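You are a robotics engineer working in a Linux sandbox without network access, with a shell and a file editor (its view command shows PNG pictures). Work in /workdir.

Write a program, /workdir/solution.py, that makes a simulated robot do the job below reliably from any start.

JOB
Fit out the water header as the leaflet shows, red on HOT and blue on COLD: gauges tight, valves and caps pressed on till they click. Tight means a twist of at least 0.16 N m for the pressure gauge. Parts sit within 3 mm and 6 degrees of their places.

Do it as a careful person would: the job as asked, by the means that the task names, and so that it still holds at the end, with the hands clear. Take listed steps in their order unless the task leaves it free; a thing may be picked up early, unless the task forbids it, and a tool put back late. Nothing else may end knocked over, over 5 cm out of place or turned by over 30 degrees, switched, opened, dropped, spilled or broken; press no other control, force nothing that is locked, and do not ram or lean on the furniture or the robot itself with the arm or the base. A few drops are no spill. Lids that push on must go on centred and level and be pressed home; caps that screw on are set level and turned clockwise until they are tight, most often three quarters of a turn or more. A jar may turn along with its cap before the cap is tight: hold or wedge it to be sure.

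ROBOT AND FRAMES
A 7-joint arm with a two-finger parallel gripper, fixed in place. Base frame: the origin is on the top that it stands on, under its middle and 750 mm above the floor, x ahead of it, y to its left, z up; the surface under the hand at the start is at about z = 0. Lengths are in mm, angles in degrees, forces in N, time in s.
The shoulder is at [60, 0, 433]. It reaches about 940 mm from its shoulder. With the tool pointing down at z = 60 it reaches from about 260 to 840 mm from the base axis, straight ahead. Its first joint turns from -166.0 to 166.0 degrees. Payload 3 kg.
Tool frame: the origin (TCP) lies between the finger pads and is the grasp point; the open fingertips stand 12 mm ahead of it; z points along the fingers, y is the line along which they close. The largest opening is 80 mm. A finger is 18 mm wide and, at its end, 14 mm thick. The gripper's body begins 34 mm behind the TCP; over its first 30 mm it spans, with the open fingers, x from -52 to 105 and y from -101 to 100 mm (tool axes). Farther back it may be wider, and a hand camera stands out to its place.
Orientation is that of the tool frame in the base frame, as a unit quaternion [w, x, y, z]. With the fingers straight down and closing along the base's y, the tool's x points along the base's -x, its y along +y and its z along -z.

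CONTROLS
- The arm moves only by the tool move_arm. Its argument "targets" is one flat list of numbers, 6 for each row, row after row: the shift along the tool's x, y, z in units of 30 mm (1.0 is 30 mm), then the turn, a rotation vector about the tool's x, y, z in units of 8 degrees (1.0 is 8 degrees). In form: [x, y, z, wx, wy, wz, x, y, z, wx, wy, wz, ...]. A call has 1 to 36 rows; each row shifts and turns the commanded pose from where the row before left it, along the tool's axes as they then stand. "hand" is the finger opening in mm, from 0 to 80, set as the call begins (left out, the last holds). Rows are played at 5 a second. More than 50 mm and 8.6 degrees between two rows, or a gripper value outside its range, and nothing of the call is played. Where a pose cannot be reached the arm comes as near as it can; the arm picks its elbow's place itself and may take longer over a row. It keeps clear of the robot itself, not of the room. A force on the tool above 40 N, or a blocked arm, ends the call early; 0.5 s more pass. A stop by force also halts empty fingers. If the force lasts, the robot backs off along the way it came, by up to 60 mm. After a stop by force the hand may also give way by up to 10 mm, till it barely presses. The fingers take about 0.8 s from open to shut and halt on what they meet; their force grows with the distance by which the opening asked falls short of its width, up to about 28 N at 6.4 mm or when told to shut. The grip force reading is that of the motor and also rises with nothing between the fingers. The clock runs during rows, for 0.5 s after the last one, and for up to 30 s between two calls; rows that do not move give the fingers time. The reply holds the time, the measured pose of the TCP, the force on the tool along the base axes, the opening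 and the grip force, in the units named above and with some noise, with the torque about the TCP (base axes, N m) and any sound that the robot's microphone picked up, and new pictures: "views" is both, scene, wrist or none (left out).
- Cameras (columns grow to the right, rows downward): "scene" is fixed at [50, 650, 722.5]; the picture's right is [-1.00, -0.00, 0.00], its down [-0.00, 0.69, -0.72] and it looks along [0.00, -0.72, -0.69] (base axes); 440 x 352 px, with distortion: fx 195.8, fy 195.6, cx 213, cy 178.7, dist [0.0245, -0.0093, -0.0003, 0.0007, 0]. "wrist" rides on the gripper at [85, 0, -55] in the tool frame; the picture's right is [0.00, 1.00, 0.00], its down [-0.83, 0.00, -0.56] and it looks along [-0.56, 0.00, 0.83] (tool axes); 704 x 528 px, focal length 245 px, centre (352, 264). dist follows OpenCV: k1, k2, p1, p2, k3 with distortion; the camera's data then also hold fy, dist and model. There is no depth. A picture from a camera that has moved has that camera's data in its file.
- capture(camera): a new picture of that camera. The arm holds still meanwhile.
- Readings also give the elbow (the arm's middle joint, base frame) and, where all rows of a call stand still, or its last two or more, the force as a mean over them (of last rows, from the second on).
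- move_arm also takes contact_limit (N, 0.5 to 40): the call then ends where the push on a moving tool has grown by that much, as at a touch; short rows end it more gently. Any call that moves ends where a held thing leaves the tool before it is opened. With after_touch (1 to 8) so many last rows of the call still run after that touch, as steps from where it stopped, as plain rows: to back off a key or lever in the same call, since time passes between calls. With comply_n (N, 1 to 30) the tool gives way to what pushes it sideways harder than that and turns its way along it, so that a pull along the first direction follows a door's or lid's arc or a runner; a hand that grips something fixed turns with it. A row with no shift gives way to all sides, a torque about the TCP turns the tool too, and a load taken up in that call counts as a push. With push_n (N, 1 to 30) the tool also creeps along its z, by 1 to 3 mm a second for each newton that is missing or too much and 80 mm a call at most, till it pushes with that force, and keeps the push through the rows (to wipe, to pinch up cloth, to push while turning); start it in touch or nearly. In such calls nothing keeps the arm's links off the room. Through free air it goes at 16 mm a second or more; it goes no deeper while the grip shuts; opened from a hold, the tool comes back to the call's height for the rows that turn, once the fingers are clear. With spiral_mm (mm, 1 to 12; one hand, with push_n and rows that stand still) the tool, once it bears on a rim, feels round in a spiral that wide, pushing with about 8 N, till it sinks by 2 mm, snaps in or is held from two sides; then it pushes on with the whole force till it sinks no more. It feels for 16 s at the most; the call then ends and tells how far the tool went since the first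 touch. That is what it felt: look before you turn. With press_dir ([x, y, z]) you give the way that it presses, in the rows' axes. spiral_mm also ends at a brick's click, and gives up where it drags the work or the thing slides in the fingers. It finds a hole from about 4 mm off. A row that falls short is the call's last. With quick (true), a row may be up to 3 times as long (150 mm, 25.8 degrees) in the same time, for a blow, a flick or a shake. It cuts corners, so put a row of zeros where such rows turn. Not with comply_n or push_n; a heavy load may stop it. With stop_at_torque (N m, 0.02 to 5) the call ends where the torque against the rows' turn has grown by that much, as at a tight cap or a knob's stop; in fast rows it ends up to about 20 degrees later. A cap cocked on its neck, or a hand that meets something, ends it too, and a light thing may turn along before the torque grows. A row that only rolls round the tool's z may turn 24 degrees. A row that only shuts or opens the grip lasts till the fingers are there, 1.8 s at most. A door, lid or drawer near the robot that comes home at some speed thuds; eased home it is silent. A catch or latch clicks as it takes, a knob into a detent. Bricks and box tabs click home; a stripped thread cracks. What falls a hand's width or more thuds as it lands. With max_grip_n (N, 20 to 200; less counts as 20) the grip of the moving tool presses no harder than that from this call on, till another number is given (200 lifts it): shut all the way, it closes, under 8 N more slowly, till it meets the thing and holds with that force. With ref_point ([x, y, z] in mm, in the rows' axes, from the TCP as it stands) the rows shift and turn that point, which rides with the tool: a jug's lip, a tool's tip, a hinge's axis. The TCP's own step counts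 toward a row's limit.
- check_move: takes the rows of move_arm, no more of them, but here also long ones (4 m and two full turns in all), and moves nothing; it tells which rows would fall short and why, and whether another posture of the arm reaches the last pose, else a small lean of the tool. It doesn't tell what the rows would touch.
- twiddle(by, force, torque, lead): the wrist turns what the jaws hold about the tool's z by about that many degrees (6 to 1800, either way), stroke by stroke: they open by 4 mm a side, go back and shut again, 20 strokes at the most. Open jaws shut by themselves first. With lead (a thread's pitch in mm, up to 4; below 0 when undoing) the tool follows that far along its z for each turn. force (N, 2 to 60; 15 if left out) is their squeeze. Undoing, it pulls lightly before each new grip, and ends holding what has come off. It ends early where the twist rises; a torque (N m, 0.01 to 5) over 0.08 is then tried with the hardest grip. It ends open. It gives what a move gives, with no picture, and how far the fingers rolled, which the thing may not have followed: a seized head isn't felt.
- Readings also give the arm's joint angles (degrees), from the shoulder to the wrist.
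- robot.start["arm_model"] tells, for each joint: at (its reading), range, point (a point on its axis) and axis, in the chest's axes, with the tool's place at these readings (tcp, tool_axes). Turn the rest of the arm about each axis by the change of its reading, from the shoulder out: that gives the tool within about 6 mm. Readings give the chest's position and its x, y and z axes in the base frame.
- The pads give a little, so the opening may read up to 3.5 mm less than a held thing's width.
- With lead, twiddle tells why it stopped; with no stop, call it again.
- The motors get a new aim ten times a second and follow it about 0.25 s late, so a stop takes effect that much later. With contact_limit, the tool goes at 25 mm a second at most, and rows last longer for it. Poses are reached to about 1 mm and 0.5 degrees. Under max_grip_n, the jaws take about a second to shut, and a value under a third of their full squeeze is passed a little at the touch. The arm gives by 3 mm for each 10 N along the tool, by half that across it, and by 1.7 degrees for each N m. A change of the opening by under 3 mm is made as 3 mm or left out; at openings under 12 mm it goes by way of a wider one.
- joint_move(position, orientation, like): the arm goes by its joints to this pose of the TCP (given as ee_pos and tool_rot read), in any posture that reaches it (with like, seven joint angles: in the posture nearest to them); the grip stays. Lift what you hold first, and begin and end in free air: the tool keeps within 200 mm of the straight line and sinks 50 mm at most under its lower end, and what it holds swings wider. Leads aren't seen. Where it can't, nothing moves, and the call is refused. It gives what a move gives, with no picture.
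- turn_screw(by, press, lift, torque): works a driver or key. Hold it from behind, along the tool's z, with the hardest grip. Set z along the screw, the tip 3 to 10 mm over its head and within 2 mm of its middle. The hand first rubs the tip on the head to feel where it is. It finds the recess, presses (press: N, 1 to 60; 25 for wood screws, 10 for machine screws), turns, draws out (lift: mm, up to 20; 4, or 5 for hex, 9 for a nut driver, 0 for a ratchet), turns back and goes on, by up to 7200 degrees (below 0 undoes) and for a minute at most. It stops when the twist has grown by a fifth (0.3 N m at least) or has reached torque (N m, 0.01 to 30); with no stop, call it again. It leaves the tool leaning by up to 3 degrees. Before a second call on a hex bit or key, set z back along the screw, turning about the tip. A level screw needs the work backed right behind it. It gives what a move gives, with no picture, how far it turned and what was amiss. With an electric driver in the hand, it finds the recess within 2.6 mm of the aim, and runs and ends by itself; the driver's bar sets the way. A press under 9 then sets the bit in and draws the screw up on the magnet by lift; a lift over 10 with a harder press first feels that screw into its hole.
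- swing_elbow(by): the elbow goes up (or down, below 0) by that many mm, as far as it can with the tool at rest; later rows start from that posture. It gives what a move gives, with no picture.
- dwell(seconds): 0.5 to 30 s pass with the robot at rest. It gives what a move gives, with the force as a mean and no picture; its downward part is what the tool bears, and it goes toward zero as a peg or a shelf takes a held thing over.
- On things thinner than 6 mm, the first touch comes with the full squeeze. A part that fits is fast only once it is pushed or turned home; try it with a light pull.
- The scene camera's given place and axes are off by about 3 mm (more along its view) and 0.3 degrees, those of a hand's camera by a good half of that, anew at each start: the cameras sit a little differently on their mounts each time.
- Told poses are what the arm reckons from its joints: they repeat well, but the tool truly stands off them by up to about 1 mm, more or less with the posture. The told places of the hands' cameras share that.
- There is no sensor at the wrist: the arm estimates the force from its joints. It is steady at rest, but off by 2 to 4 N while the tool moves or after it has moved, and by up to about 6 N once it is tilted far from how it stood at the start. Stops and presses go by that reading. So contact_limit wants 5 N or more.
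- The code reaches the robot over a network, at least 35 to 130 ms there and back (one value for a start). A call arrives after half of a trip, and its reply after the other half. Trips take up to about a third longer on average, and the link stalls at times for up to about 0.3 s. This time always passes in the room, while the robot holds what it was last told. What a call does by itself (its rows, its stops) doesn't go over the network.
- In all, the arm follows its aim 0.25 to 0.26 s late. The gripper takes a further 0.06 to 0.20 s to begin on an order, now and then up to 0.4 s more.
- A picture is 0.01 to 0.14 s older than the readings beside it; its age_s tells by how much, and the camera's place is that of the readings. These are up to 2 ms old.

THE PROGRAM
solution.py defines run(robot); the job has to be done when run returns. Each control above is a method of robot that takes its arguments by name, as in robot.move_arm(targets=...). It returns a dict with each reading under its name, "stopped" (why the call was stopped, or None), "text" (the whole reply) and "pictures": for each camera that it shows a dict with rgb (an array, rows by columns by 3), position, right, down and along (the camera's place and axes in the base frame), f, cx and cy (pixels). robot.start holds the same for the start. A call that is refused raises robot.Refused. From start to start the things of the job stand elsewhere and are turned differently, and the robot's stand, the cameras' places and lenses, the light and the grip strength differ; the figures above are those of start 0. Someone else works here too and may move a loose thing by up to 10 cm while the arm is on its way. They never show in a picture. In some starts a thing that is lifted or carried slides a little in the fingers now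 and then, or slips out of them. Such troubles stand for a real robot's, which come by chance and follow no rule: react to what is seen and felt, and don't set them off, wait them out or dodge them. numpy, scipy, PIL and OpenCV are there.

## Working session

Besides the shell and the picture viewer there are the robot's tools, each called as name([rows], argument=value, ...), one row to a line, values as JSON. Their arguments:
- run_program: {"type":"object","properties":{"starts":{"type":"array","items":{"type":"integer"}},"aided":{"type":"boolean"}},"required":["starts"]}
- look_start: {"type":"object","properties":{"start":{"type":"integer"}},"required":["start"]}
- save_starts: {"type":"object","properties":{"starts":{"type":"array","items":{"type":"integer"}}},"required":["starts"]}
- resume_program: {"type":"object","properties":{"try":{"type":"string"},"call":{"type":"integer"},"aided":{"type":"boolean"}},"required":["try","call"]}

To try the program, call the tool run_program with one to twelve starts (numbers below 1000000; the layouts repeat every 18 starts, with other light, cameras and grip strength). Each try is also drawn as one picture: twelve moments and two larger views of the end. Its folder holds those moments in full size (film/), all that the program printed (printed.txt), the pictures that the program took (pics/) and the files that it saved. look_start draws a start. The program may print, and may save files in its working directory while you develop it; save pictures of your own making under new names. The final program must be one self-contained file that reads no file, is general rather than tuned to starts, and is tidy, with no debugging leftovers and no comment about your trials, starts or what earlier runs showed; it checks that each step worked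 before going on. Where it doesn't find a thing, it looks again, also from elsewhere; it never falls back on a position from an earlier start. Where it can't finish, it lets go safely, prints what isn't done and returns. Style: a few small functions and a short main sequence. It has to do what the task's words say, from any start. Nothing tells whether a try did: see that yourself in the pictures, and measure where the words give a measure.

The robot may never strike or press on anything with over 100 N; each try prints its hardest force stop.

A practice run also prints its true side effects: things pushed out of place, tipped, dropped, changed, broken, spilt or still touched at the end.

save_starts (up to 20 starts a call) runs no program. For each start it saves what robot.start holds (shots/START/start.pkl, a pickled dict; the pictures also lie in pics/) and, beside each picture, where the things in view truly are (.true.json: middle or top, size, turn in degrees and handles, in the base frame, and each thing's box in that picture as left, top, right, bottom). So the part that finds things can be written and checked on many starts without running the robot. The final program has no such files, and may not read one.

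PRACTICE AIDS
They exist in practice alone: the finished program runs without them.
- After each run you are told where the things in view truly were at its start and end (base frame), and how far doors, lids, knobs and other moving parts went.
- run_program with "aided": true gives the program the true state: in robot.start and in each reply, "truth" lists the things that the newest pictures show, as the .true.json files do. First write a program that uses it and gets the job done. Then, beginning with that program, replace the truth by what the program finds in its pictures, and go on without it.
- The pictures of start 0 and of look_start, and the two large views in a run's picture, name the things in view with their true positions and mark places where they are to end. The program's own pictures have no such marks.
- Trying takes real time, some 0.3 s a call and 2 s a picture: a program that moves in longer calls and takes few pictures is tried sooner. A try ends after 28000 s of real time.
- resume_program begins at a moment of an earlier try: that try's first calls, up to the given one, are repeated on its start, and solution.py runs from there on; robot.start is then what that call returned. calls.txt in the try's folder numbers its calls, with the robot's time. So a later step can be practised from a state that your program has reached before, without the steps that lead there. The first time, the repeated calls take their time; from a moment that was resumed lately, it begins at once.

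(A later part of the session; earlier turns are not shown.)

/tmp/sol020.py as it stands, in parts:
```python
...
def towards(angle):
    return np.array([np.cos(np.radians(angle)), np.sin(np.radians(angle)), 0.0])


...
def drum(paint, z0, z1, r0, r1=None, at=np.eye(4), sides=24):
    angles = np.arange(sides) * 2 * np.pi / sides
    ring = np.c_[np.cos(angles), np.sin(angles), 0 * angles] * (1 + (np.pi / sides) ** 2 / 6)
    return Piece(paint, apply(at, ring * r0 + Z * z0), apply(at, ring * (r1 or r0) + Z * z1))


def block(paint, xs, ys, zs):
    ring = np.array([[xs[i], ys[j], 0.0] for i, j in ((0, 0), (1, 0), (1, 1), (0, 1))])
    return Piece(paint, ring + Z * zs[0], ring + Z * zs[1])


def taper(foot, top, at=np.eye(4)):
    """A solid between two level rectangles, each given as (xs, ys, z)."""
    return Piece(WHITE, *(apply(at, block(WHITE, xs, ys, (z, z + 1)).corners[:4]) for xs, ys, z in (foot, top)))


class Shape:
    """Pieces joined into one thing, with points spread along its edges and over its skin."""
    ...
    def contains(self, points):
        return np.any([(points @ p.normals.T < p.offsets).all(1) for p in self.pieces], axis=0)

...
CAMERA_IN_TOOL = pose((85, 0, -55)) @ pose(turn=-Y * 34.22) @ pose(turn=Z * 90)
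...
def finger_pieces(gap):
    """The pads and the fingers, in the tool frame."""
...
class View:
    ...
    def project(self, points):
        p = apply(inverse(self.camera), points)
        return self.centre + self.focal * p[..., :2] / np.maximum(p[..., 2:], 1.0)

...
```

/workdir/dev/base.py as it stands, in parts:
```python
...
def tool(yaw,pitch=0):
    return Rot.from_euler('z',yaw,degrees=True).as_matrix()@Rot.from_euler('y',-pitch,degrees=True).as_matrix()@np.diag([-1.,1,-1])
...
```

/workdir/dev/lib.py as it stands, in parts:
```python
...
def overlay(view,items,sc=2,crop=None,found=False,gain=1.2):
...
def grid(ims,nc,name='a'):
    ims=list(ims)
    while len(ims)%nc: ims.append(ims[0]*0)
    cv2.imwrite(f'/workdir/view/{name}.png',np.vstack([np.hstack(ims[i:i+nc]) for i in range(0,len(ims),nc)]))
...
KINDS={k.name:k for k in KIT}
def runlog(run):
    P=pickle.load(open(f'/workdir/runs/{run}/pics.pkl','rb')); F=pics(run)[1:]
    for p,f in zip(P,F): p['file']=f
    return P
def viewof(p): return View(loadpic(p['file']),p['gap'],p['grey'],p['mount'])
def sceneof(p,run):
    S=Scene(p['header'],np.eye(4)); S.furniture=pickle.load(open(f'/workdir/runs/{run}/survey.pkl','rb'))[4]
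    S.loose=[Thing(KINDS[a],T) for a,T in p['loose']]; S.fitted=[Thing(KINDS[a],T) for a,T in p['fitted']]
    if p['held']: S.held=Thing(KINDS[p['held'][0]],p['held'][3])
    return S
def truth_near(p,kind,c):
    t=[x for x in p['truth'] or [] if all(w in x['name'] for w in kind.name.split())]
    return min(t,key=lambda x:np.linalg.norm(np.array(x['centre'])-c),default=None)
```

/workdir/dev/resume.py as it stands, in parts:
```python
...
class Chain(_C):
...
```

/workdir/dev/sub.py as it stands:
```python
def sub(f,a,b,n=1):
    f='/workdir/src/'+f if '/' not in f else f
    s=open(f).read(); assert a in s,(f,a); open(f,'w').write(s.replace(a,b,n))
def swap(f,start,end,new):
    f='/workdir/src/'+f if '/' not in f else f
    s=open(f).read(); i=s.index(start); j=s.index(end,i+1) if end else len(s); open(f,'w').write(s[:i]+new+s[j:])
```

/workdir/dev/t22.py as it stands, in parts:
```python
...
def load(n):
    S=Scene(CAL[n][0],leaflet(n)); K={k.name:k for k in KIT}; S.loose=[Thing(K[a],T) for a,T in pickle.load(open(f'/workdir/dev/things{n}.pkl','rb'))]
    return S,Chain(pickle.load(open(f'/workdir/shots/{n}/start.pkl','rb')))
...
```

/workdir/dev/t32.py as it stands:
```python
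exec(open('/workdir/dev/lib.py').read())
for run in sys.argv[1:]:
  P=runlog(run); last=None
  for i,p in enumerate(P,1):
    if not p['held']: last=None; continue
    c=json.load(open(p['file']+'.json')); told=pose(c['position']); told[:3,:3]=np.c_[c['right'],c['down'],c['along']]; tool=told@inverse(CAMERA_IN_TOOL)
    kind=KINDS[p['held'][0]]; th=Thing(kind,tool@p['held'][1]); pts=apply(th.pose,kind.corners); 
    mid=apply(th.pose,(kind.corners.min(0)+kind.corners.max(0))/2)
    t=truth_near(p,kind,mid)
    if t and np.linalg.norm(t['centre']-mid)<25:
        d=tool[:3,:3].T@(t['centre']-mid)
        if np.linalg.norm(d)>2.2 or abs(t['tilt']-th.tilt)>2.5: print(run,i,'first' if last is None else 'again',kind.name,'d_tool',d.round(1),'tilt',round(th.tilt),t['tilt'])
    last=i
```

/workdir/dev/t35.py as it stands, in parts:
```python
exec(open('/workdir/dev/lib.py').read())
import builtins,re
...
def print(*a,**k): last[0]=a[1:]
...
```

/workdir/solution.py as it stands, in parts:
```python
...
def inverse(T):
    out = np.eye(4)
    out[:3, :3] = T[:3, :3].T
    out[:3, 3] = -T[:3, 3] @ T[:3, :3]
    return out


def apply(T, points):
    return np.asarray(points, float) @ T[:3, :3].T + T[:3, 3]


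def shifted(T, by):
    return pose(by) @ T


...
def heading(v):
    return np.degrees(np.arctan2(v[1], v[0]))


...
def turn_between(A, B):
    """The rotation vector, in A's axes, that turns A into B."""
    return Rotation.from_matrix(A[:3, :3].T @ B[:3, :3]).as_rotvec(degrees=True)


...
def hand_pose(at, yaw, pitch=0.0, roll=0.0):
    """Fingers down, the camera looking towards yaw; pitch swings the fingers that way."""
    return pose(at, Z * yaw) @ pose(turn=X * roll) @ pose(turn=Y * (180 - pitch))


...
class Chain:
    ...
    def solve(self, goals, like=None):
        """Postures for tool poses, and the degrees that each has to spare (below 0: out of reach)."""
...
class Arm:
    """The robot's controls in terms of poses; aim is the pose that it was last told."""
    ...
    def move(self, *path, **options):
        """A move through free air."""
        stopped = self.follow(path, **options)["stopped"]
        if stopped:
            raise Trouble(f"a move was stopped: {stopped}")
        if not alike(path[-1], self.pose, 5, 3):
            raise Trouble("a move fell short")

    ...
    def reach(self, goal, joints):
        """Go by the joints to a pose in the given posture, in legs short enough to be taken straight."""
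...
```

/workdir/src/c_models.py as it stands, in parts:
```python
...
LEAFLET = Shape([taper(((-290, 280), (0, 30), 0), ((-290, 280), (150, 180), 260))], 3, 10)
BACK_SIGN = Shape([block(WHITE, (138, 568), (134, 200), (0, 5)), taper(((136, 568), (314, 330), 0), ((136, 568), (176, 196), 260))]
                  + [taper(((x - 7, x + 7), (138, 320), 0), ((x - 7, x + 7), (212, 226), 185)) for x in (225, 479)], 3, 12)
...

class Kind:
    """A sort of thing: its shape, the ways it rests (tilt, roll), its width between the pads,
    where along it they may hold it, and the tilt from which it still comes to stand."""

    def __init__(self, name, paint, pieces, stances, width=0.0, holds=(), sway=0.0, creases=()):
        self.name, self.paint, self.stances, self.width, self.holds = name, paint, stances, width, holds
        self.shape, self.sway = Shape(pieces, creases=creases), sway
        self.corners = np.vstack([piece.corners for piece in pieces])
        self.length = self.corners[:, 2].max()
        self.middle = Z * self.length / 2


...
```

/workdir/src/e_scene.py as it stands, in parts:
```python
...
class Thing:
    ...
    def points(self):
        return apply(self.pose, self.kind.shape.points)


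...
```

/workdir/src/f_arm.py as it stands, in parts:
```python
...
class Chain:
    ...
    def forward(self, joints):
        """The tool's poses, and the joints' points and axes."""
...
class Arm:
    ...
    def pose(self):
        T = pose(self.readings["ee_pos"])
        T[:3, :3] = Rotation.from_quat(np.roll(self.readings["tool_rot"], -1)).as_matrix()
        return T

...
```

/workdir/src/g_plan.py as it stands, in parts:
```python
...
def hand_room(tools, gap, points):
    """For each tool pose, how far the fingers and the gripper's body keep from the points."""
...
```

View /workdir/view/a.png

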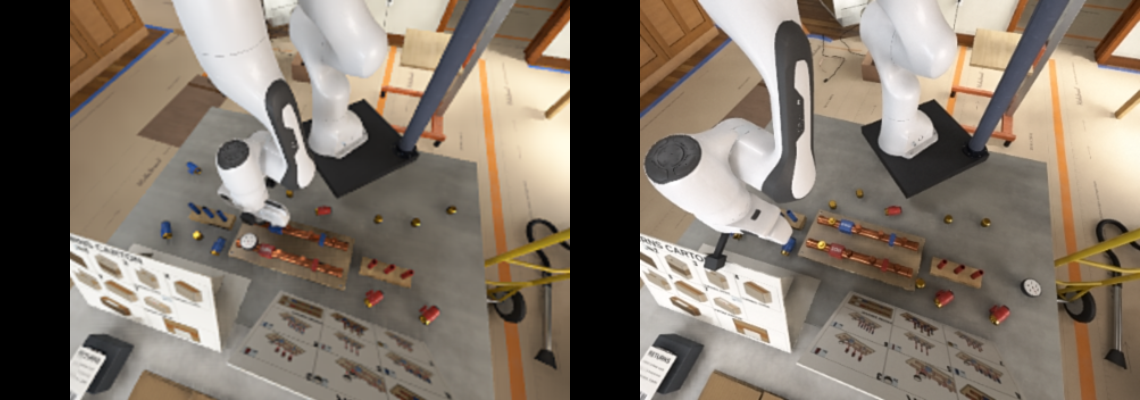

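```bash
cd /workdir && cat > dev/exp6.py <<'E'
import pickle
def run(robot):
    arm=Arm(robot); rng=np.random.default_rng(0); out=[]
    for gap,(bx,by) in ((43,(230,290)),(75,(230,290)),(43,(240,-210)),(43,(20,330))):
        top=hand_pose((bx*1.3,by*1.3,300),heading((bx-60,by)))
        arm.reach(top,arm.chain.solve([top])[0][0]); arm.move(top,hand=float(gap))
        for k in range(70):
            at=np.array([bx,by,10])+rng.uniform(-1,1,3)*[80,80,0]
            T=hand_pose(at,heading((bx-60,by))+rng.uniform(-130,130),rng.choice([-45,-30,0,0,0,30]))
            if arm.chain.solve([T,shifted(T,Z*150)])[1].min()<3: continue
            path=[arm.aim,shifted(T,Z*170),T]
            rows=[np.r_[apply(inverse(A),B[:3,3])/30,turn_between(A,B)/8] for A,B in zip(path,path[1:])]
            r=robot.check_move(targets=np.ravel(rows).tolist())
            out.append((gap,T,{k:v for k,v in r.items() if k!='pictures'}))
    pickle.dump(out,open('probe.pkl','wb'))
    for o in out[:3]: print(o[2])
E
cat src/*.py dev/exp6.py > solution.py
```

```text
(no output)
```

run_program(starts=[2], aided=true)

```text
start 2: the program ran to its end; ended at 50 s after 207 calls; force stops 0; side effects: none; picture: runs/025_start2/film.png
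truly, at the start (base frame, mm): red pipe stub middle [166.0, 449.0, 45.0], turned -45.0 degrees; red pipe stub middle [131.0, 484.0, 45.0], turned -45.0 degrees; red pipe stub middle [95.0, 520.0, 45.0], turned -45.0 degrees; blue pipe stub middle [508.0, 85.0, 45.0], turned -45.0 degrees; blue pipe stub middle [543.0, 50.0, 45.0], turned -45.0 degrees; blue pipe stub middle [579.0, 15.0, 45.0], turned -45.0 degrees; red valve middle [191.0, 206.0, 11.0], turned -109.0 degrees; test cap middle [42.0, 329.0, 14.0], turned -72.0 degrees; red valve middle [93.0, 632.0, 11.0], turned -87.0 degrees; test cap middle [244.0, 460.0, 14.0], turned 42.0 degrees; red valve middle [205.0, 524.0, 11.0], turned -90.0 degrees; test cap middle [-63.0, 400.0, 14.0], turned 99.0 degrees; blue valve middle [560.0, 156.0, 11.0], turned -46.0 degrees; test cap middle [373.0, 86.0, 14.0], turned 79.0 degrees; blue valve middle [698.0, 20.0, 11.0], turned -5.0 degrees; test cap middle [267.0, 90.0, 14.0], turned 77.0 degrees
truly, at the end (base frame, mm): red pipe stub middle [166.0, 449.0, 45.0], turned -45.0 degrees; red pipe stub middle [131.0, 484.0, 45.0], turned -45.0 degrees; red pipe stub middle [95.0, 520.0, 45.0], turned -45.0 degrees; blue pipe stub middle [508.0, 85.0, 45.0], turned -45.0 degrees; blue pipe stub middle [543.0, 50.0, 45.0], turned -45.0 degrees; blue pipe stub middle [579.0, 15.0, 45.0], turned -45.0 degrees; red valve middle [191.0, 206.0, 11.0], turned -109.0 degrees; test cap middle [42.0, 329.0, 14.0], turned -72.0 degrees; red valve middle [93.0, 632.0, 11.0], turned -87.0 degrees; test cap middle [244.0, 460.0, 14.0], turned 42.0 degrees; red valve middle [205.0, 524.0, 11.0], turned -90.0 degrees; test cap middle [-63.0, 400.0, 14.0], turned 99.0 degrees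; blue valve middle [560.0, 156.0, 11.0], turned -46.0 degrees; test cap middle [373.0, 86.0, 14.0], turned 79.0 degrees; blue valve middle [698.0, 20.0, 11.0], turned -5.0 degrees; test cap middle [267.0, 90.0, 14.0], turned 77.0 degrees
20.0, 11.0], 'size': [28.0, 38.0, 57.0], 'yaw': -5.0, 'tilt': 90, 'foot_top_z': [-9.0, 32.0]}, {'name': 'test cap', 'centre': [267.0, 90.0, 14.0], 'size': [26.0, 25.0, 27.0], 'yaw': 77.0, 'tilt': 0, 'foot_top_z': [0.0, 27.0]}]}
{'stopped': None, 'text': 'every row is in reach', 'every row is in reach': '', 'truth': [{'name': 'red pipe stub', 'centre': [166.0, 449.0, 45.0], 'size': [16.0, 16.0, 80.0], 'yaw': -45.0, 'tilt': 0, 'foot_top_z': [5.0, 85.0]}, {'name': 'red pipe stub', 'centre': [131.0, 484.0, 45.0], 'size': [16.0, 16.0, 80.0], 'yaw': -45.0, 'tilt': 0, 'foot_top_z': [5.0, 85.0]}, {'name': 'red pipe stub', 'centre': [95.0, 520.0, 45.0], 'size': [16.0, 16.0, 80.0], 'yaw': -45.0, 'tilt': 0, 'foot_top_z': [5.0, 85.0]}, {'name': 'blue pipe stub', 'centre': [508.0, 85.0, 45.0], 'size': [16.0, 16.0, 80.0], 'yaw': -45.0, 'tilt': 0, 'foot_top_z': [5.0, 85.0]}, {'name': 'blue pipe stub', 'centre': [543.0, 50.0, 45.0], 'size': [16.0, 16.0, 80.0], 'yaw': -45.0, 'tilt': 0, 'foot_top_z': [5.0, 85.0]}, {'name': 'blue pipe stub', 'centre': [579.0, 15.0, 45.0], 'size': [16.0, 16.0, 80.0], 'yaw': -45.0, 'tilt': 0, 'foot_top_z': [5.0, 85.0]}, {'name': 'red valve', 'centre': [191.0, 206.0, 11.0], 'size': [28.0, 38.0, 57.0], 'yaw': -109.0, 'tilt': 90, 'foot_top_z': [-9.0, 32.0]}, {'name': 'test cap', 'centre': [42.0, 329.0, 14.0], 'size': [26.0, 25.0, 27.0], 'yaw': -72.0, 'tilt': 0, 'foot_top_z': [0.0, 27.0]}, {'name': 'red valve', 'centre': [93.0, 632.0, 11.0], 'size': [28.0, 38.0, 57.0], 'yaw': -87.0, 'tilt': 90, 'foot_top_z': [-9.0, 32.0]}, {'name':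 'test cap', 'centre': [244.0, 460.0, 14.0], 'size': [26.0, 25.0, 27.0], 'yaw': 42.0, 'tilt': 0, 'foot_top_z': [0.0, 27.0]}, {'name': 'red valve', 'centre': [205.0, 524.0, 11.0], 'size': [28.0, 38.0, 57.0], 'yaw': -90.0, 'tilt': 90, 'foot_top_z': [-9.0, 32.0]}, {'name': 'test cap', 'centre': [-63.0, 400.0, 14.0], 'size': [26.0, 25.0, 27.0], 'yaw': 99.0, 'tilt': 0, 'foot_top_z': [0.0, 27.0]}, {'name': 'blue valve', 'centre': [560.0, 156.0, 11.0], 'size': [28.0, 38.0, 57.0], 'yaw': -46.0, 'tilt': 90, 'foot_top_z': [-9.0, 32.0]}, {'name': 'test cap', 'centre': [373.0, 86.0, 14.0], 'size': [26.0, 25.0, 27.0], 'yaw': 79.0, 'tilt': 0, 'foot_top_z': [0.0, 27.0]}, {'name': 'blue valve', 'centre': [698.0, 20.0, 11.0], 'size': [28.0, 38.0, 57.0], 'yaw': -5.0, 'tilt': 90, 'foot_top_z': [-9.0, 32.0]}, {'name': 'test cap', 'centre': [267.0, 90.0, 14.0], 'size': [26.0, 25.0, 27.0], 'yaw': 77.0, 'tilt': 0, 'foot_top_z': [0.0, 27.0]}]}
```

```bash
cd /workdir && python3 - <<'E'
exec(open('/workdir/dev/lib.py').read())
import re
O=pickle.load(open('runs/025_start2/probe.pkl','rb'))
print(set(re.sub(r'[-\d.]+','#',o[2]['text'])[:220] for o in O))
S=Shape([block(BLACK, (-200, 147), (-130, 215), (60, 100))], 3, 4); tree=cKDTree(S.points)
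def handpts(gap):
    f=Shape(finger_pieces(gap),3,4).points
    return f, Shape([taper(((-25, 25), (-100, 101), -104), ((-19, 19), (-101, 101), -35))],3,5).points, apply(CAMERA_IN_TOOL,Shape([taper(((-14, 14), (-14, 14), -25), ((-14, 14), (-14, 14), 1))],3,4).points)
HP={g:handpts(g) for g in (43,75)}
def d(T,g): 
    out=[]
    for p in HP[g]:
        q=apply(T,p); dd=tree.query(q)[0]*np.where(S.contains(q),-1,1); out.append(dd.min())
    return np.array(out)
ok=[];bad=[]
for g,T,r in O:
    t=r['text']
    if 'every row' in t: ok.append((d(T,g).min(),d(T,g),g,T[:3,3]))
    else:
        m=re.findall(r"row (\d)[^;]*robot's body; short by ([\d.]+) mm",t)
        if m and m[0][0]=='2': s=float(m[0][1]); bad.append((s,d(shifted(T,Z*s),g),d(T,g),g,T[:3,3]))
print(len(ok),len(bad))
for o in sorted(ok,key=lambda o:o[0])[:12]: print('ok',o[1].round(),o[2],o[3].round())
for o in sorted(bad,key=lambda o:o[0])[:45]: print('bad',o[0],o[1].round(),o[2].round(),o[3],o[4].round())
E
```

```text
{"would fall short: row # (row #: the arm would meet the robot's body; short by # mm and # degrees; another posture of the arm reaches the last pose)", "would fall short: row #, # (row #: the arm would meet the robot's body; short by # mm and # degrees; no clear posture reaches the last pose from here; it does with the tool turned by [#, #, #] degrees about the base axes", "would fall short: row # (row #: the arm would meet the robot's body; short by # mm and # degrees; no clear posture reaches the last pose from here)", "would fall short: row #, # (row #: the arm would meet the robot's body; short by # mm and # degrees; another posture of the arm reaches the last pose)", 'every row is in reach', "would fall short: row # (row #: the arm would meet the robot's body; short by # mm and # degrees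; no clear posture reaches the last pose from here; it does with the tool turned by [#, #, #] degrees about the base axes)"}
170 20
ok [54.  1. 24.] 43 [ 29. 312.  10.]
ok [ 45.   2. 130.] 43 [ 192. -200.   10.]
ok [42.  3. 94.] 75 [234. 267.  10.]
ok [51.  4. 55.] 43 [ 66. 297.  10.]
ok [43.  5. 68.] 43 [198. 278.  10.]
ok [86. 71.  5.] 75 [168. 310.  10.]
ok [ 62.   6. 130.] 75 [242. 273.  10.]
ok [ 49.  10. 131.] 43 [181. 302.  10.]
ok [47. 13. 95.] 75 [219. 292.  10.]
ok [66. 13. 82.] 43 [156. 324.  10.]
ok [ 68.  14. 109.] 43 [-33. 329.  10.]
ok [58. 14. 53.] 43 [-46. 299.  10.]
bad 4.0 [40. 26.  2.] [42. 27. -2.] 75 [174. 230.  10.]
bad 4.0 [41. 29.  2.] [42. 30. -3.] 43 [  1. 252.  10.]
bad 4.0 [40. 22.  2.] [41. 23. -3.] 43 [-17. 257.  10.]
bad 31.0 [55. -5. 85.] [60. -7. 92.] 43 [164. 323.  10.]
bad 45.0 [75. 61.  1.] [ 76.  57. -19.] 43 [ -6. 305.  10.]
bad 48.0 [ 35.  -2. 102.] [ 39.  -3. 100.] 75 [207. 295.  10.]
bad 54.0 [ 46.  -2. 101.] [50. -4. 98.] 43 [219. 278.  10.]
bad 56.0 [ 44.   1. 118.] [ 47.  -2. 123.] 43 [ 235. -157.   10.]
bad 58.0 [ 21.  -2. 114.] [ 28.  -7. 119.] 75 [219. 232.  10.]
bad 70.0 [ 26.   1. 120.] [33. -8. 96.] 75 [174. 304.  10.]
bad 72.0 [ 10.   3. 104.] [ 23. -20.  74.] 43 [158. 275.  10.]
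bad 72.0 [36.  3. 83.] [ 42. -15.  90.] 43 [165. 303.  10.]
bad 72.0 [ 34.   3. 121.] [ 41. -19.  96.] 43 [ 20. 303.  10.]
bad 72.0 [ 9.  4. 84.] [20. -2. 24.] 43 [ 97. 262.  10.]
bad 81.0 [ 23.   2. 116.] [ 29. -18.  76.] 75 [153. 303.  10.]
bad 81.0 [13.  2. 95.] [ 21. -20.  36.] 43 [ 30. 270.  10.]
bad 87.0 [ 2. 18. 55.] [ 14. -20.  64.] 43 [ 94. 255.  10.]
bad 102.0 [  4.  35. 108.] [ 18.  -8. 109.] 43 [170. 222.  10.]
bad 110.0 [  5.  31. 116.] [ 17. -20.   9.] 75 [154. 236.  10.]
bad 110.0 [  5.  41. 116.] [ 14. -20.  35.] 75 [173. 212.  10.]
```

```bash
cd /workdir && python3 - <<'E'
exec(open('/workdir/dev/sub.py').read())
swap('c_models.py','BACK_SIGN =','\n\nclass Kind','''# The hand comes down from above, so what overhangs counts as solid all the way down.
BACK_SIGN = Shape([block(WHITE, (138, 568), (134, 200), (0, 5)), block(WHITE, (136, 568), (176, 330), (0, 260))]
                  + [taper(((x - 7, x + 7), (138, 180), 0), ((x - 7, x + 7), (176, 180), 95)) for x in (225, 479)], 3, 12)
ROBOT_STAND = Shape([block(BLACK, (-200, 147), (-130, 215), (0, 100))], 3, 10)
''')
E
OMP_NUM_THREADS=1 python3 dev/t19.py 'range(0,18,2)' > /tmp/a.txt & OMP_NUM_THREADS=1 python3 dev/t19.py 'range(1,18,2)' > /tmp/b.txt; wait; sort -n /tmp/a.txt /tmp/b.txt
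```

```text
0 22 [] 17.4 cap h[-153.   -8.] r340 c6 p0 w26 D L14 | red stub h[-276. -118.] r259 c8 p-30 w16 D L9 | red stub h[-227. -126.] r233 c10 p-45 w16  L10
1 22 [np.float64(40.0), np.float64(40.0), np.float64(40.0)] 15.6 cap h[ -68. -148.] r265 c11 p-15 w26 D L16
2 22 [] 22.0 red valve h[ -13. -155.] r249 c25 p-30 w57  L25 | red valve h[-228.   80.] r548 c17 p15 w25  L17 | blue valve h[280.  66.] r521 c18 p0 w25  L22 | cap h[ 125. -188.] r225 c7 p-30 w26 D L8 | cap h[-153.   58.] r495 c13 p0 w26 D L99
3 22 [] 10.3 
4 22 [np.float64(40.0), np.float64(40.0), np.float64(40.0)] 13.3 red valve h[-271.   72.] r471 c19 p-15 w25  L19 | cap h[-152. -210.] r216 c8 p-45 w26  L8 | gauge h[-312. -165.] r240 c8 p-45 w50  L8 | gauge h[470. -37.] r813 c7 p-30 w50  L7
5 22 [] 17.3 red valve h[-296. -101.] r283 c17 p-45 w25  L17 | cap h[162. -99.] r405 c8 p15 w26 D L14 | cap h[ 46. -98.] r323 c12 p0 w26 D L99 | cap h[-186. -104.] r245 c11 p-30 w26 D L17 | cap h[-212.   74.] r425 c7 p-15 w26 D L11 | cap h[361.  63.] r662 c7 p15 w26 D L10 | cap h[-424. -243.] r286 c7 p30 w26 D L8 | gauge h[ -98. -113.] r242 c15 p30 w50  L15
6 22 [] 12.8 red valve h[  30. -146.] r287 c15 p-30 w25  L15 | red valve h[-244.   76.] r492 c15 p-15 w25  L15 | red valve h[-242. -114.] r313 c14 p-15 w25  L14 | cap h[ -62. -120.] r281 c10 p0 w26 D L17 | cap h[ -32. -242.] r173 c11 p-45 w26  L11 | cap h[193. -98.] r425 c7 p0 w26 D L19
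7 22 [np.float64(40.0), np.float64(40.0)] 11.6 red valve h[-267.   63.] r443 c21 p-15 w57  L21 | blue valve h[ -14. -152.] r327 c14 p0 w25  L15 | gauge h[-309. -156.] r231 c8 p-45 w50  L8
8 22 [] 23.2 blue valve h[ 288. -313.] r201 c16 p-45 w57  L16 | cap h[ -52. -106.] r312 NONE L99 | cap h[  15. -105.] r287 c10 p15 w26 D L99 | cap h[ 170. -184.] r208 c8 p-45 w26  L11 | cap h[ -42. -186.] r239 c11 p-15 w26 D L14 | cap h[  49. -239.] r149 c12 p-45 w26  L18 | cap h[ 174. -234.] r164 c18 p-30 w26 D L18
9 21 [np.float64(40.0), np.float64(40.0)] 11.0 red valve h[-115. -142.] r253 c16 p-30 w25  L16 | red valve h[-183.   80.] r461 c19 p0 w25  L19 | blue valve h[  80. -113.] r387 c16 p0 w57  L17 | cap h[-372. -227.] r231 c8 p-45 w26  L8 | red valve h[-285.   82.] r470 c15 p0 w57  L15
10 22 [] 23.5 red valve h[-183.   69.] r531 c16 p-15 w25  L17 | cap h[ 103. -152.] r228 c8 p-30 w26 D L16 | cap h[  17. -156.] r240 c7 p-30 w26 D L13 | gauge h[ 211. -142.] r264 c8 p-30 w50  L8
11 22 [np.float64(40.0), np.float64(40.0), np.float64(40.0)] 15.0 red valve h[ -24. -133.] r297 c19 p-15 w57  L19 | cap h[ 179. -100.] r451 c9 p0 w26 D L19 | cap h[ -76. -214.] r201 c11 p-15 w26 D L12 | cap h[ -91. -155.] r252 c7 p-30 w26 D L13 | gauge h[-302. -167.] r272 c9 p-30 w50  L9
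12 22 [np.float64(40.0), np.float64(40.0), np.float64(40.0)] 14.1 red valve h[ -40. -169.] r220 c15 p-30 w25  L15 | red valve h[-276.   87.] r500 c16 p-15 w57  L16 | blue valve h[554.  69.] r793 c17 p15 w25  L17 | cap h[ -33. -251.] r145 c18 p-45 w26  L18 | cap h[-212. -235.] r184 c11 p-45 w26  L11 | gauge h[-264. -136.] r295 c7 p-30 w50  L7
13 20 [np.float64(40.0), np.float64(40.0)] 11.0 red valve h[-201.   82.] r483 c14 p-15 w25  L14 | gauge h[409.  74.] r816 c8 p-30 w50  L9
14 22 [np.float64(40.0), np.float64(40.0), np.float64(40.0)] 13.2 red valve h[ -94. -119.] r301 c14 p-15 w25  L14 | red valve h[-206.   89.] r486 c18 p0 w57  L18 | red valve h[-318.  102.] r511 c17 p-15 w57  L17 | cap h[-316. -174.] r248 c9 p-30 w26 D L10 | gauge h[-142. -203.] r205 c9 p-45 w50  L9
15 22 [np.float64(40.0), np.float64(40.0), np.float64(40.0)] 13.8 red valve h[ -82. -113.] r275 c30 p0 w57  L30 | red valve h[ -41. -216.] r197 c14 p-45 w25  L14 | red valve h[-182.   68.] r449 c15 p0 w25  L15 | blue valve h[ 151. -134.] r389 c13 p0 w57  L14 | cap h[-202. -153.] r233 c7 p-30 w26 D L8
16 22 [] 16.3 red valve h[-104. -171.] r176 c23 p-30 w25  L23 | blue valve h[281.  80.] r578 NONE L99 | cap h[  77. -129.] r286 c6 p-15 w26 D L9 | cap h[  66. -252.] r198 c8 p-45 w26  L8
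17 21 [np.float64(40.0), np.float64(40.0)] 11.0 red valve h[ -41. -114.] r337 c15 p-45 w25  L15 | red valve h[-114. -207.] r220 c16 p-45 w57  L16 | cap h[-157.   52.] r441 c4 p0 w26 D L21 | gauge h[ 551. -116.] r842 c10 p-30 w50  L10
```

```bash
cd /workdir && grep -n -B3 -E "slipped out" runs/022_start12/log.txt | cut -c1-190 | grep -v "slipped out"; OMP_NUM_THREADS=1 python3 dev/t32.py 022_start12 022_start1 022_start5 022_start2 | head -60
```

```text
526- #441 move_arm {'contact_limit': 8} t 839.9 p [ 355.  -205.8   19.4] F [2.3, -0.3, 3.1] gap 43.3 j [-82  47   4 122  90  41  15]  
527- #442 move_arm {'hand': 0.0} t 841.4 p [ 355.  -205.8   19.4] F [2.4, -0.2, 3.3] gap 24.6 j [-82  47   4 122  90  41  15]  
528- #443 move_arm {} t 842.6 p [ 354.8 -206.1   49. ] F [1.0, 1.0, 1.5] gap 0.0 j [-82  42   4 126  88  41  18] stopped in row 5: the held thing left the tool; the commanded pose is now the
--
704- #582 move_arm {'contact_limit': 8} t 1038.3 p [310.6 -18.4  77.2] F [2.1, -1.3, 0.6] gap 33.9 j [-53  40   3 120  32  24  56]  
705- #583 move_arm {'hand': 0.0} t 1039.2 p [310.6 -18.4  77.3] F [2.1, -1.4, 0.7] gap 15.2 j [-53  40   3 120  32  24  56]  
706- #584 move_arm {} t 1040.5 p [310.8 -18.5 108.4] F [1.8, -0.9, -2.7] gap 0.0 j [-52  35   2 122  32  27  58] stopped in row 5: the held thing left the tool; the commanded pose is now the
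--
721- #597 move_arm {'contact_limit': 8} t 1064.5 p [361.1 -19.7  77.4] F [1.5, -0.5, 1.7] gap 34.3 j [-56  44   2 112  28  30  57]  
722- #598 move_arm {'hand': 0.0} t 1065.6 p [361.  -19.7  77.3] F [1.4, -0.4, 1.6] gap 15.2 j [-56  44   2 112  28  30  57]  
723- #599 move_arm {} t 1067.2 p [360.9 -19.6 107.4] F [1.7, 0.1, -1.1] gap 0.0 j [-55  39   1 114  28  32  58] stopped in row 5: the held thing left the tool; the commanded pose is now the 
--
824- #677 move_arm {'contact_limit': 8} t 1187.3 p [-507.6   -7.8   20.2] F [1.3, -2.5, 1.2] gap 44.1 j [ 47  49   0 117  -2  14  -7]  
825- #678 move_arm {'hand': 0.0} t 1188.4 p [-507.6   -7.7   20.1] F [1.2, -2.5, 1.2] gap 25.4 j [ 47  49   0 117  -2  14  -7]  
826- #679 move_arm {} t 1190.0 p [-507.4   -8.2   50.7] F [0.9, -1.2, -0.7] gap 0.0 j [ 47  44   0 120  -2  16  -7] stopped in row 5: the held thing left the tool; the commanded pose is now 
--
1183- #968 move_arm {'contact_limit': 8} t 1611.3 p [-446.  -107.5   19.4] F [1.9, -1.3, 1.5] gap 43.7 j [  50   42    0  138   -7   -1 -107]  
1184- #969 move_arm {'hand': 0.0} t 1612.9 p [-445.9 -107.5   19.3] F [1.8, -1.3, 1.5] gap 25.0 j [  50   42    0  138   -7   -1 -107]  
1185- #970 move_arm {} t 1614.2 p [-445.4 -107.8   49.9] F [0.7, 0.0, -1.3] gap 0.0 j [  50   37    0  141   -8    2 -107] stopped in row 5: the held thing left the tool; the commanded pose 
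022_start12 23 first red valve d_tool [-1.8 -1.   1.4] tilt 91 89
022_start12 24 again red valve d_tool [ 1.7 -1.7  0.4] tilt 88 89
022_start12 35 first red valve d_tool [ 2.2 -0.5 -0.3] tilt 0 0
022_start12 38 first red valve d_tool [ 1.9 -1.4  2.3] tilt 90 91
022_start12 51 first blue valve d_tool [ 2.1 -0.2  1. ] tilt 89 91
022_start12 69 first red stub d_tool [0.5 0.2 3.9] tilt 0 1
022_start12 101 first cap d_tool [-4.4 -0.3  0.9] tilt 0 90
022_start12 102 again cap d_tool [-2.5 -1.4 -2.6] tilt 3 90
022_start12 103 again cap d_tool [-1.5 -1.3 -1.2] tilt 0 90
022_start12 105 first cap d_tool [-2.4 -1.1  1.2] tilt 0 89
022_start12 106 again cap d_tool [-10.7   0.3   4.8] tilt 45 89
022_start12 112 first cap d_tool [-3.4  0.2  6.4] tilt 0 40
022_start12 113 again cap d_tool [-9.2 -0.5  6.3] tilt 0 39
022_start12 114 again cap d_tool [-9.6 -0.1  8.6] tilt 15 44
022_start12 152 first cap d_tool [-0.9 -0.4  2. ] tilt 105 90
```

```bash
cd /workdir && cat > dev/t36.py <<'E'
exec(open('/workdir/dev/lib.py').read())
# crops around the truth thing nearest to the TCP
run=sys.argv[1]; P=runlog(run); ims=[]; kind=KINDS[sys.argv[3]]; R=int(sys.argv[4]) if len(sys.argv)>4 else 50
for i in eval(sys.argv[2]):
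    p=P[i-1]; v=viewof(p); S=sceneof(p,run)
    t=truth_near(p,kind,v.tool[:3,3]*[1,1,0 if not p['held'] else 1]); c=v.project(np.array(t['centre']))
    items=[(kind.shape,v.tool@p['held'][1])] if p['held'] else [(x.kind.shape,x.pose) for x in S.loose if x.kind is kind and np.linalg.norm(x.centre-t['centre'])<40]
    c=np.clip(c,R,(704-R,528-R)).astype(int)
    im=overlay(v,items if len(sys.argv)<6 else [],sc=130/R,crop=(c[0]-R,c[1]-R,c[0]+R,c[1]+R)); im=cv2.resize(im,(260,260))
    cv2.putText(im,f"{i} t{t['tilt']:.0f} y{t['yaw']:.0f} z{t['centre'][2]:.0f}",(3,16),0,.5,(0,255,255),1); ims.append(im)
grid(ims,6)
E
python3 dev/t36.py 022_start12 '(96,97,99,100,101,102,103,104,105,106,110,111,112,113,114,151,152,153)' cap 55; grep -n -E "^take cap|MOVED|SLID|picture (9[5-9]|1[01][0-9]|15[0-3])$" runs/022_start12/log.txt | cut -c1-120 | sed -n 1,50p | tr '\n' ';' | sed 's/[0-9]*: #[0-9]* picture/p/g'
```

```text
817:take cap on HOT outlet 1 [-506.48   -6.38   13.61] 0 [16. 56.  0.  0.  0. 18.] 0.0 True;833:take cap on HOT outlet 1 [ 548.27 -142.84   13.63] 0 [16. 80.  0.  0.  0. 18.] 0.0 True;p 95;p 96;866:take cap on HOT outlet 2 [-427.82  -37.43   13.62] 0 [16. 78.  0.  0.  0. 18.] 0.0 True;p 97;p 98;p 99;894:take cap on HOT outlet 3 [-512.25  -31.86   13.6 ] 0 [16. 79.  0.  0.  0. 18.] 0.0 True;p 100;p 101;910:SLID cap [0.52 1.26 4.34] [ -1.62 -46.6   -4.08] 0.26;p 102;p 103;925:take cap on HOT outlet 3 [-446.02 -105.19   13.6 ] 0 [16. -2.  0.  0.  0. 18.] 0.0 True;p 104;p 105;942:SLID cap [ 9.5   0.19 -2.92] [  0.74 -44.81   1.9 ] 0.63;p 106;954:take cap on HOT outlet 3 [ 215.35 -120.6    13.56] 0 [16. -6.  0.  0.  0. 18.] 0.0 True;p 107;p 108;p 109;984:take cap on COLD outlet 1 [-445.58 -104.65   18.12] 45 [ 16. 359.  15.   0.   0.  18.] 4.9 True;p 110;990:MOVED cap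 [336.69 346.38  18.12];991:take cap on COLD outlet 1 [-448.16 -100.99   18.13] 48 [16. 18.  0.  0.  0. 18.] 5.0 False;p 111;p 112;p 113;1009:SLID cap [ 1.58 -0.11 -2.9 ] [  0.02 -10.24   1.09] 0.7;p 114;1013:SLID cap [-7.27 -0.18  6.55] [  0.07 -29.12   0.11] 0.83;p 115;1022:take cap on COLD outlet 1 [-212.31 -235.9    13.59] 0 [ 16.  28. -45.   0.   0.  18.] 8.4 False;p 116;p 117;1040:take cap on COLD outlet 1 [-444.71 -265.65   13.6 ] 0 [ 16.  15. -15.   0.   0.  18.] 2.9 True;p 118;p 119;1070:take cap on COLD outlet 2 [-445.81 -105.14   13.04] 89 [ 16. 164.   0.   0.   0.  18.] 10.2 False;1086:take cap on COLD outlet 2 [-445.62 -105.27   13.1 ] 91 [ 16. 164.   0.   0.   0.  18.] 10.2 False;1099:take cap on COLD outlet 2 [-445.49 -105.42   13.06] 91 [ 16. 165.   0.   0.   0.  18.] 10.1 False;1112:take cap on COLD outlet 2 [-445.34 -105.82   13.15] 91 [ 16. 165.   0.   0.   0.  18.] 10.2 False;1125:take cap on COLD outlet 2 [-445.24 -105.76   13.19] 91 [ 16. 164.   0.   0.   0.  18.] 10.3 False;1138:take cap on COLD outlet 2 [-444.71 -105.51   13.2 ] 91 [ 16. 165.   0.   0.   0.  18.] 10.3 False;1151:take cap on COLD outlet 2 [-445.32 -105.67   13.19] 91 [ 16. 165.   0.   0.   0.  18.] 10.3 False;1164:take cap on COLD outlet 2 [-444.9  -105.81   13.18] 91 [ 16. 164.   0.   0.   0.  18.] 10.3 False;1179:take cap on COLD outlet 2 [-445.03 -105.68   13.14] 91 [ 16. 165.   0.   0.   0.  18.] 10.2 False;1211:take cap on COLD outlet 2 [-556.91 -183.86   13.6 ] 0 [ 16. 203.   0.   0.   0.  18.] 2.4 True;
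```

View /workdir/view/a.png

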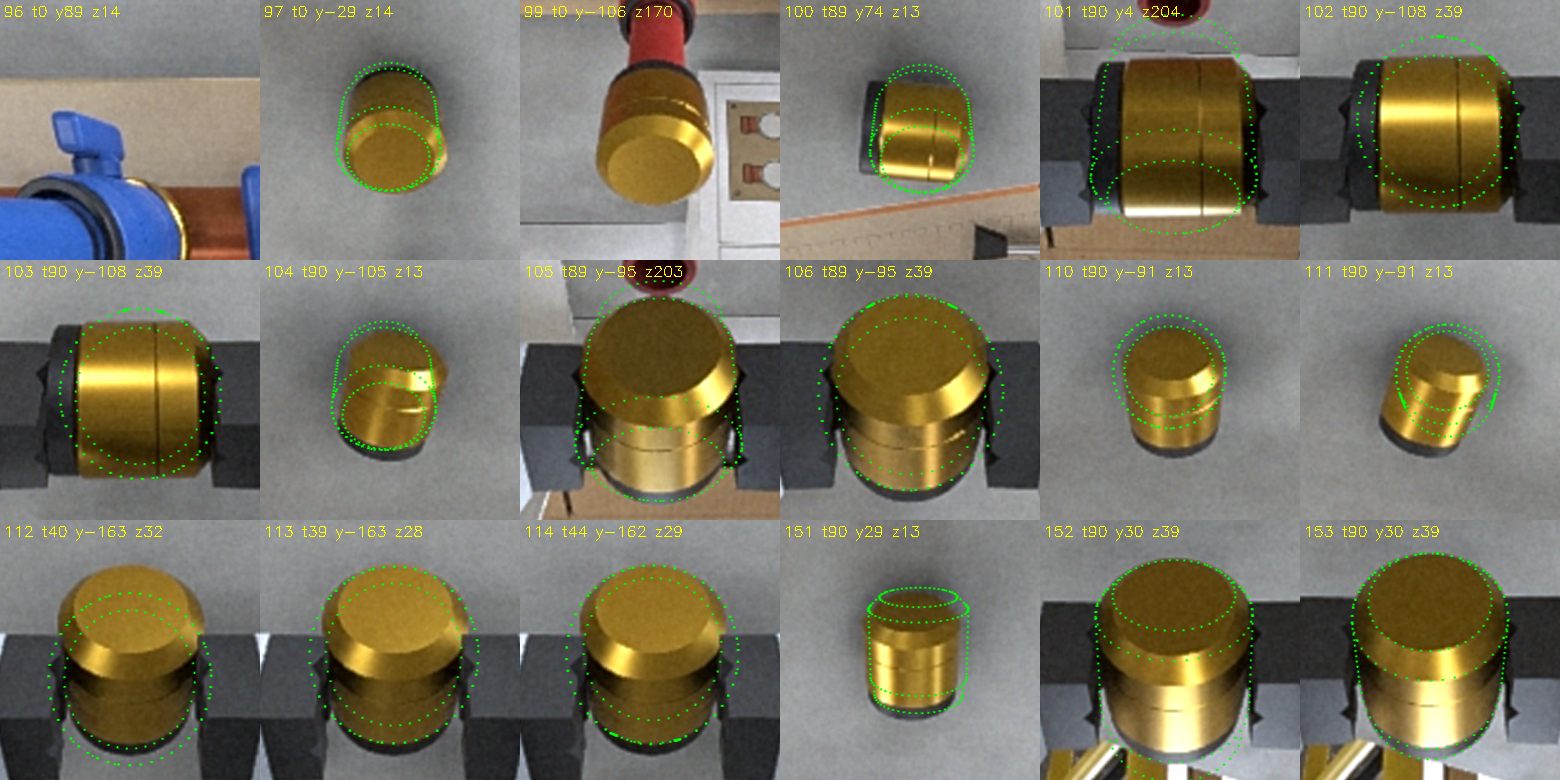

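```bash
cd /workdir && cat > dev/t37.py <<'E'
exec(open('/workdir/dev/lib.py').read())
ims=[]
for n in (0,2,7):
    c=pickle.load(open(f'shots/{n}/start.pkl','rb'))['pictures']['scene']; im=cv2.resize(c['rgb'][:,:,::-1],None,fx=3,fy=3,interpolation=cv2.INTER_CUBIC)
    R=np.array([c['right'],c['down'],c['along']]); K=np.array([[c['f'],0,c['cx']-.5],[0,c.get('fy',c['f']),c['cy']-.5],[0,0,1]])
    def pr(P): return (cv2.projectPoints((np.array(P,float)-c['position'])@R.T,np.zeros(3),np.zeros(3),K,np.array(c.get('dist',[0]*5),float))[0][:,0]+.5)*3
    print(n,c['position'])
    def draw(P,col):
        for p in pr(P): cv2.circle(im,tuple(p.astype(int)),1,col,-1)
    for z in (100,200,300,400,500):
        draw([np.r_[eval(sys.argv[1])[:2],z]+towards(a)*eval(sys.argv[1])[2] for a in range(0,360,15)],(0,255,0))
        draw([np.array([60,0,z])+towards(a)*75 for a in range(0,360,8)],(0,0,255))
    draw(ROBOT_STAND.points[ROBOT_STAND.points[:,2]>99],(255,255,0))
    ims.append(im[0:600,450:1100])
grid(ims,3)
E
python3 dev/t37.py '(-150,180,25)'
```

```text
0 [ 50.  650.  722.5]
2 [400.  500.  722.5]
7 [ 400.  -650.   562.5]
```

View /workdir/view/a.png

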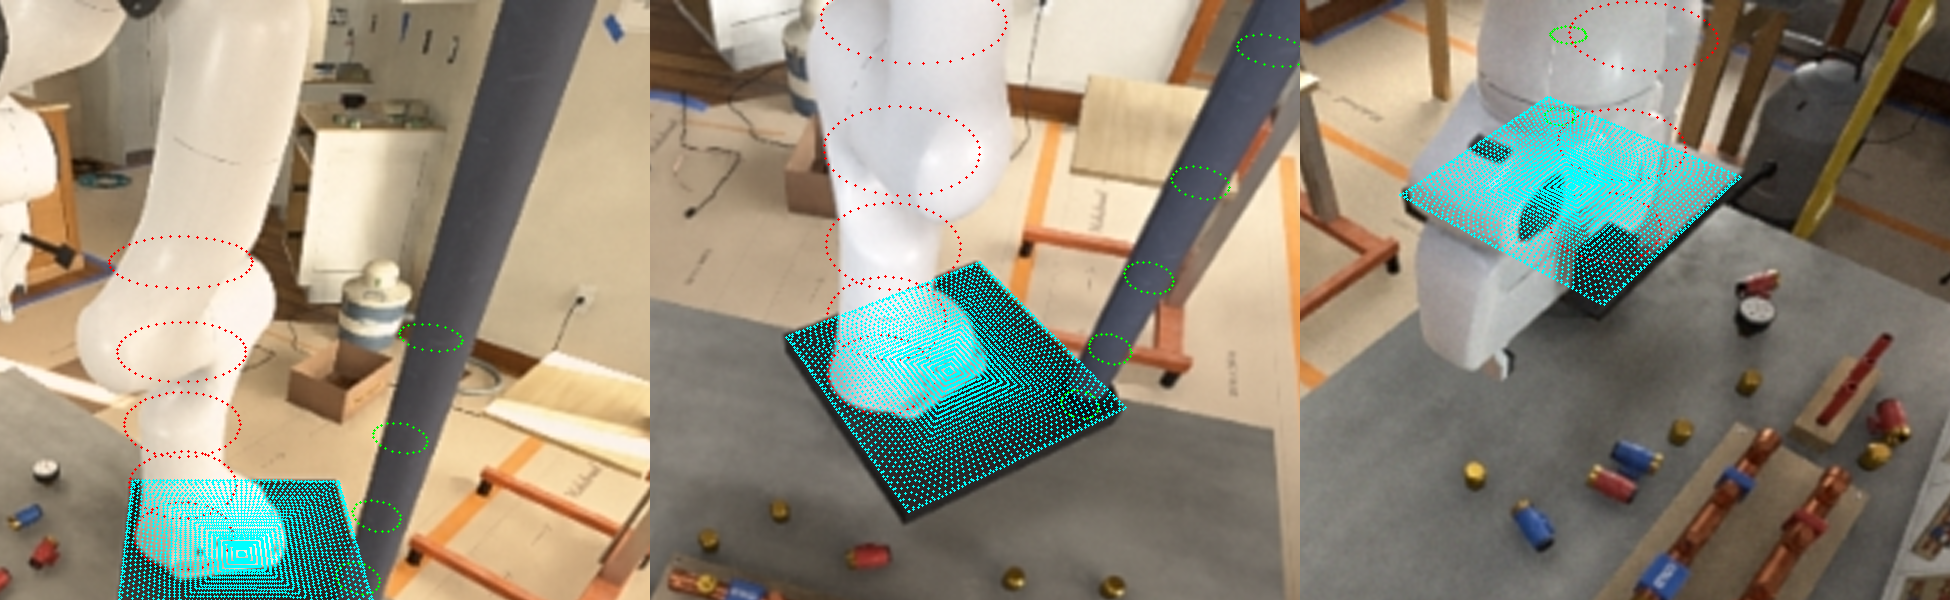

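```bash
cd /workdir && python3 - <<'E'
exec(open('/workdir/dev/lib.py').read())
C=Chain(pickle.load(open('/workdir/shots/5/start.pkl','rb')))
mast=Shape([drum(BLACK,100,700,28,at=pose((-150,180,0)),sides=12)],3,10).points
col=Shape([drum(BLACK,100,500,75,at=pose((60,0,0)),sides=16)],3,10).points
for a,b in (([59.3,1.3,22.3,163,3.6,30,-117.3],[112.82,3.23,.2,165.83,12.79,25.47,-170.61]),([5.2,46,88.6,162.4,-57.6,54.6,-120.9],[5.12,22.54,44.27,158.97,-14.5,43.29,-124.28])):
    J=np.linspace(a,b,6); T,pts,_=C.forward(J)
    print(T[:,:3,3].round()); print(pts[-1].round()); 
    for nm,P in (('mast',mast),('col',col),('stand',ROBOT_STAND.points)): print(nm,hand_room(T,25,P).round().tolist(), cKDTree(P).query(pts[:,5])[0].round())
E
grep -n -B8 -A4 "REFUSED \[  59" runs/022_start5/log.txt | cut -c1-170
```

```text
[[101. 305. 178.]
 [ 67. 304. 174.]
 [ 34. 299. 170.]
 [  2. 290. 167.]
 [-27. 278. 163.]
 [-54. 264. 160.]]
[[ 60.   0. 433.]
 [ 60.   0. 433.]
 [ 53.  16. 748.]
 [ 21.  92. 744.]
 [-39. 234. 382.]
 [-39. 234. 382.]
 [-55. 290. 257.]]
mast [[24.0, 24.0, 24.0, 24.0, 24.0, 23.0], [24.0, 24.0, 24.0, 24.0, 24.0, 24.0]] [238. 210. 182. 153. 125.  96.]
col [[24.0, 24.0, 24.0, 24.0, 24.0, 24.0], [24.0, 24.0, 24.0, 24.0, 24.0, 24.0]] [199. 195. 191. 188. 183. 180.]
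stand [[24.0, 24.0, 24.0, 24.0, 24.0, 24.0], [24.0, 24.0, 24.0, 24.0, 24.0, 24.0]] [305. 301. 297. 292. 288. 283.]
[[-54. 263. 199.]
 [-18. 249. 173.]
 [ 21. 237. 153.]
 [ 64. 227. 138.]
 [111. 218. 129.]
 [164. 207. 126.]]
[[ 60.   0. 433.]
 [ 60.   0. 433.]
 [181.  11. 725.]
 [230.  73. 702.]
 [233. 224. 340.]
 [233. 224. 340.]
 [208. 249. 205.]]
mast [[23.0, 24.0, 24.0, 24.0, 24.0, 24.0], [24.0, 24.0, 24.0, 24.0, 24.0, 24.0]] [170. 203. 239. 277. 317. 358.]
col [[24.0, 24.0, 24.0, 24.0, 24.0, 24.0], [24.0, 24.0, 24.0, 24.0, 24.0, 24.0]] [203. 203. 202. 202. 204. 208.]
stand [[24.0, 24.0, 24.0, 20.0, 11.0, 14.0], [24.0, 24.0, 24.0, 24.0, 24.0, 24.0]] [316. 290. 267. 251. 245. 255.]
919- #751 move_arm {} t 1303.3 p [ -0.  -40.9 220. ] F [2.5, -0.1, -2.5] gap 43.5 j [ 29  -3 -10 157 -10  40 -14]  
920- #752 picture 99
921-   on seat 0.96 0.49 0.69
922-   seen cap on COLD outlet 2 [-0.02 -0.28  1.81] [0.22 0.51 3.72]
923-take cap on COLD outlet 3 [-424.31 -243.29   13.56] 0 [ 16. 271.  15.   0.   0.  18.] 6.9 True
924- #753 move_arm {'hand': 44.0} t 1305.2 p [ -0.  -40.9 219.8] F [2.7, -0.1, -2.4] gap 43.5 j [ 29  -3 -10 157 -10  40 -14]  
925- #754 joint_move {} t 1307.2 p [-188.4  -22.9  197.9] F [1.9, -1.2, -1.8] gap 43.5 j [ 45  -1   6 160  -2  35 -66]  
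926- #755 joint_move {} t 1309.3 p [-344.2 -103.2  178.1] F [4.0, -0.7, -1.4] gap 43.5 j [  59    1   22  163    4   30 -117]  
927:REFUSED [  59.3    1.3   22.3  163.     3.6   30.  -117.3] [ 112.82    3.23    0.2   165.83   12.79   25.47 -170.61]
928- #756 move_arm {} t 1314.5 p [-425.4 -242.7  160.1] F [3.4, -1.4, -1.7] gap 43.5 j [  14   46   76  160  -66   50 -117]  
929- #757 swing_elbow {'by': 200} t 1316.6 p [-425.5 -242.6  160. ] F [2.8, -1.3, -1.1] gap 43.5 j [  45    8   62  166   -6   25 -158]  {'out of reach, approached as far
930- #758 move_arm {} t 1317.9 p [-425.5 -242.4   84.8] F [1.7, -2.1, -0.2] gap 43.5 j [  71   27   27  159  -42   16 -132]  
931- #759 picture 100
```

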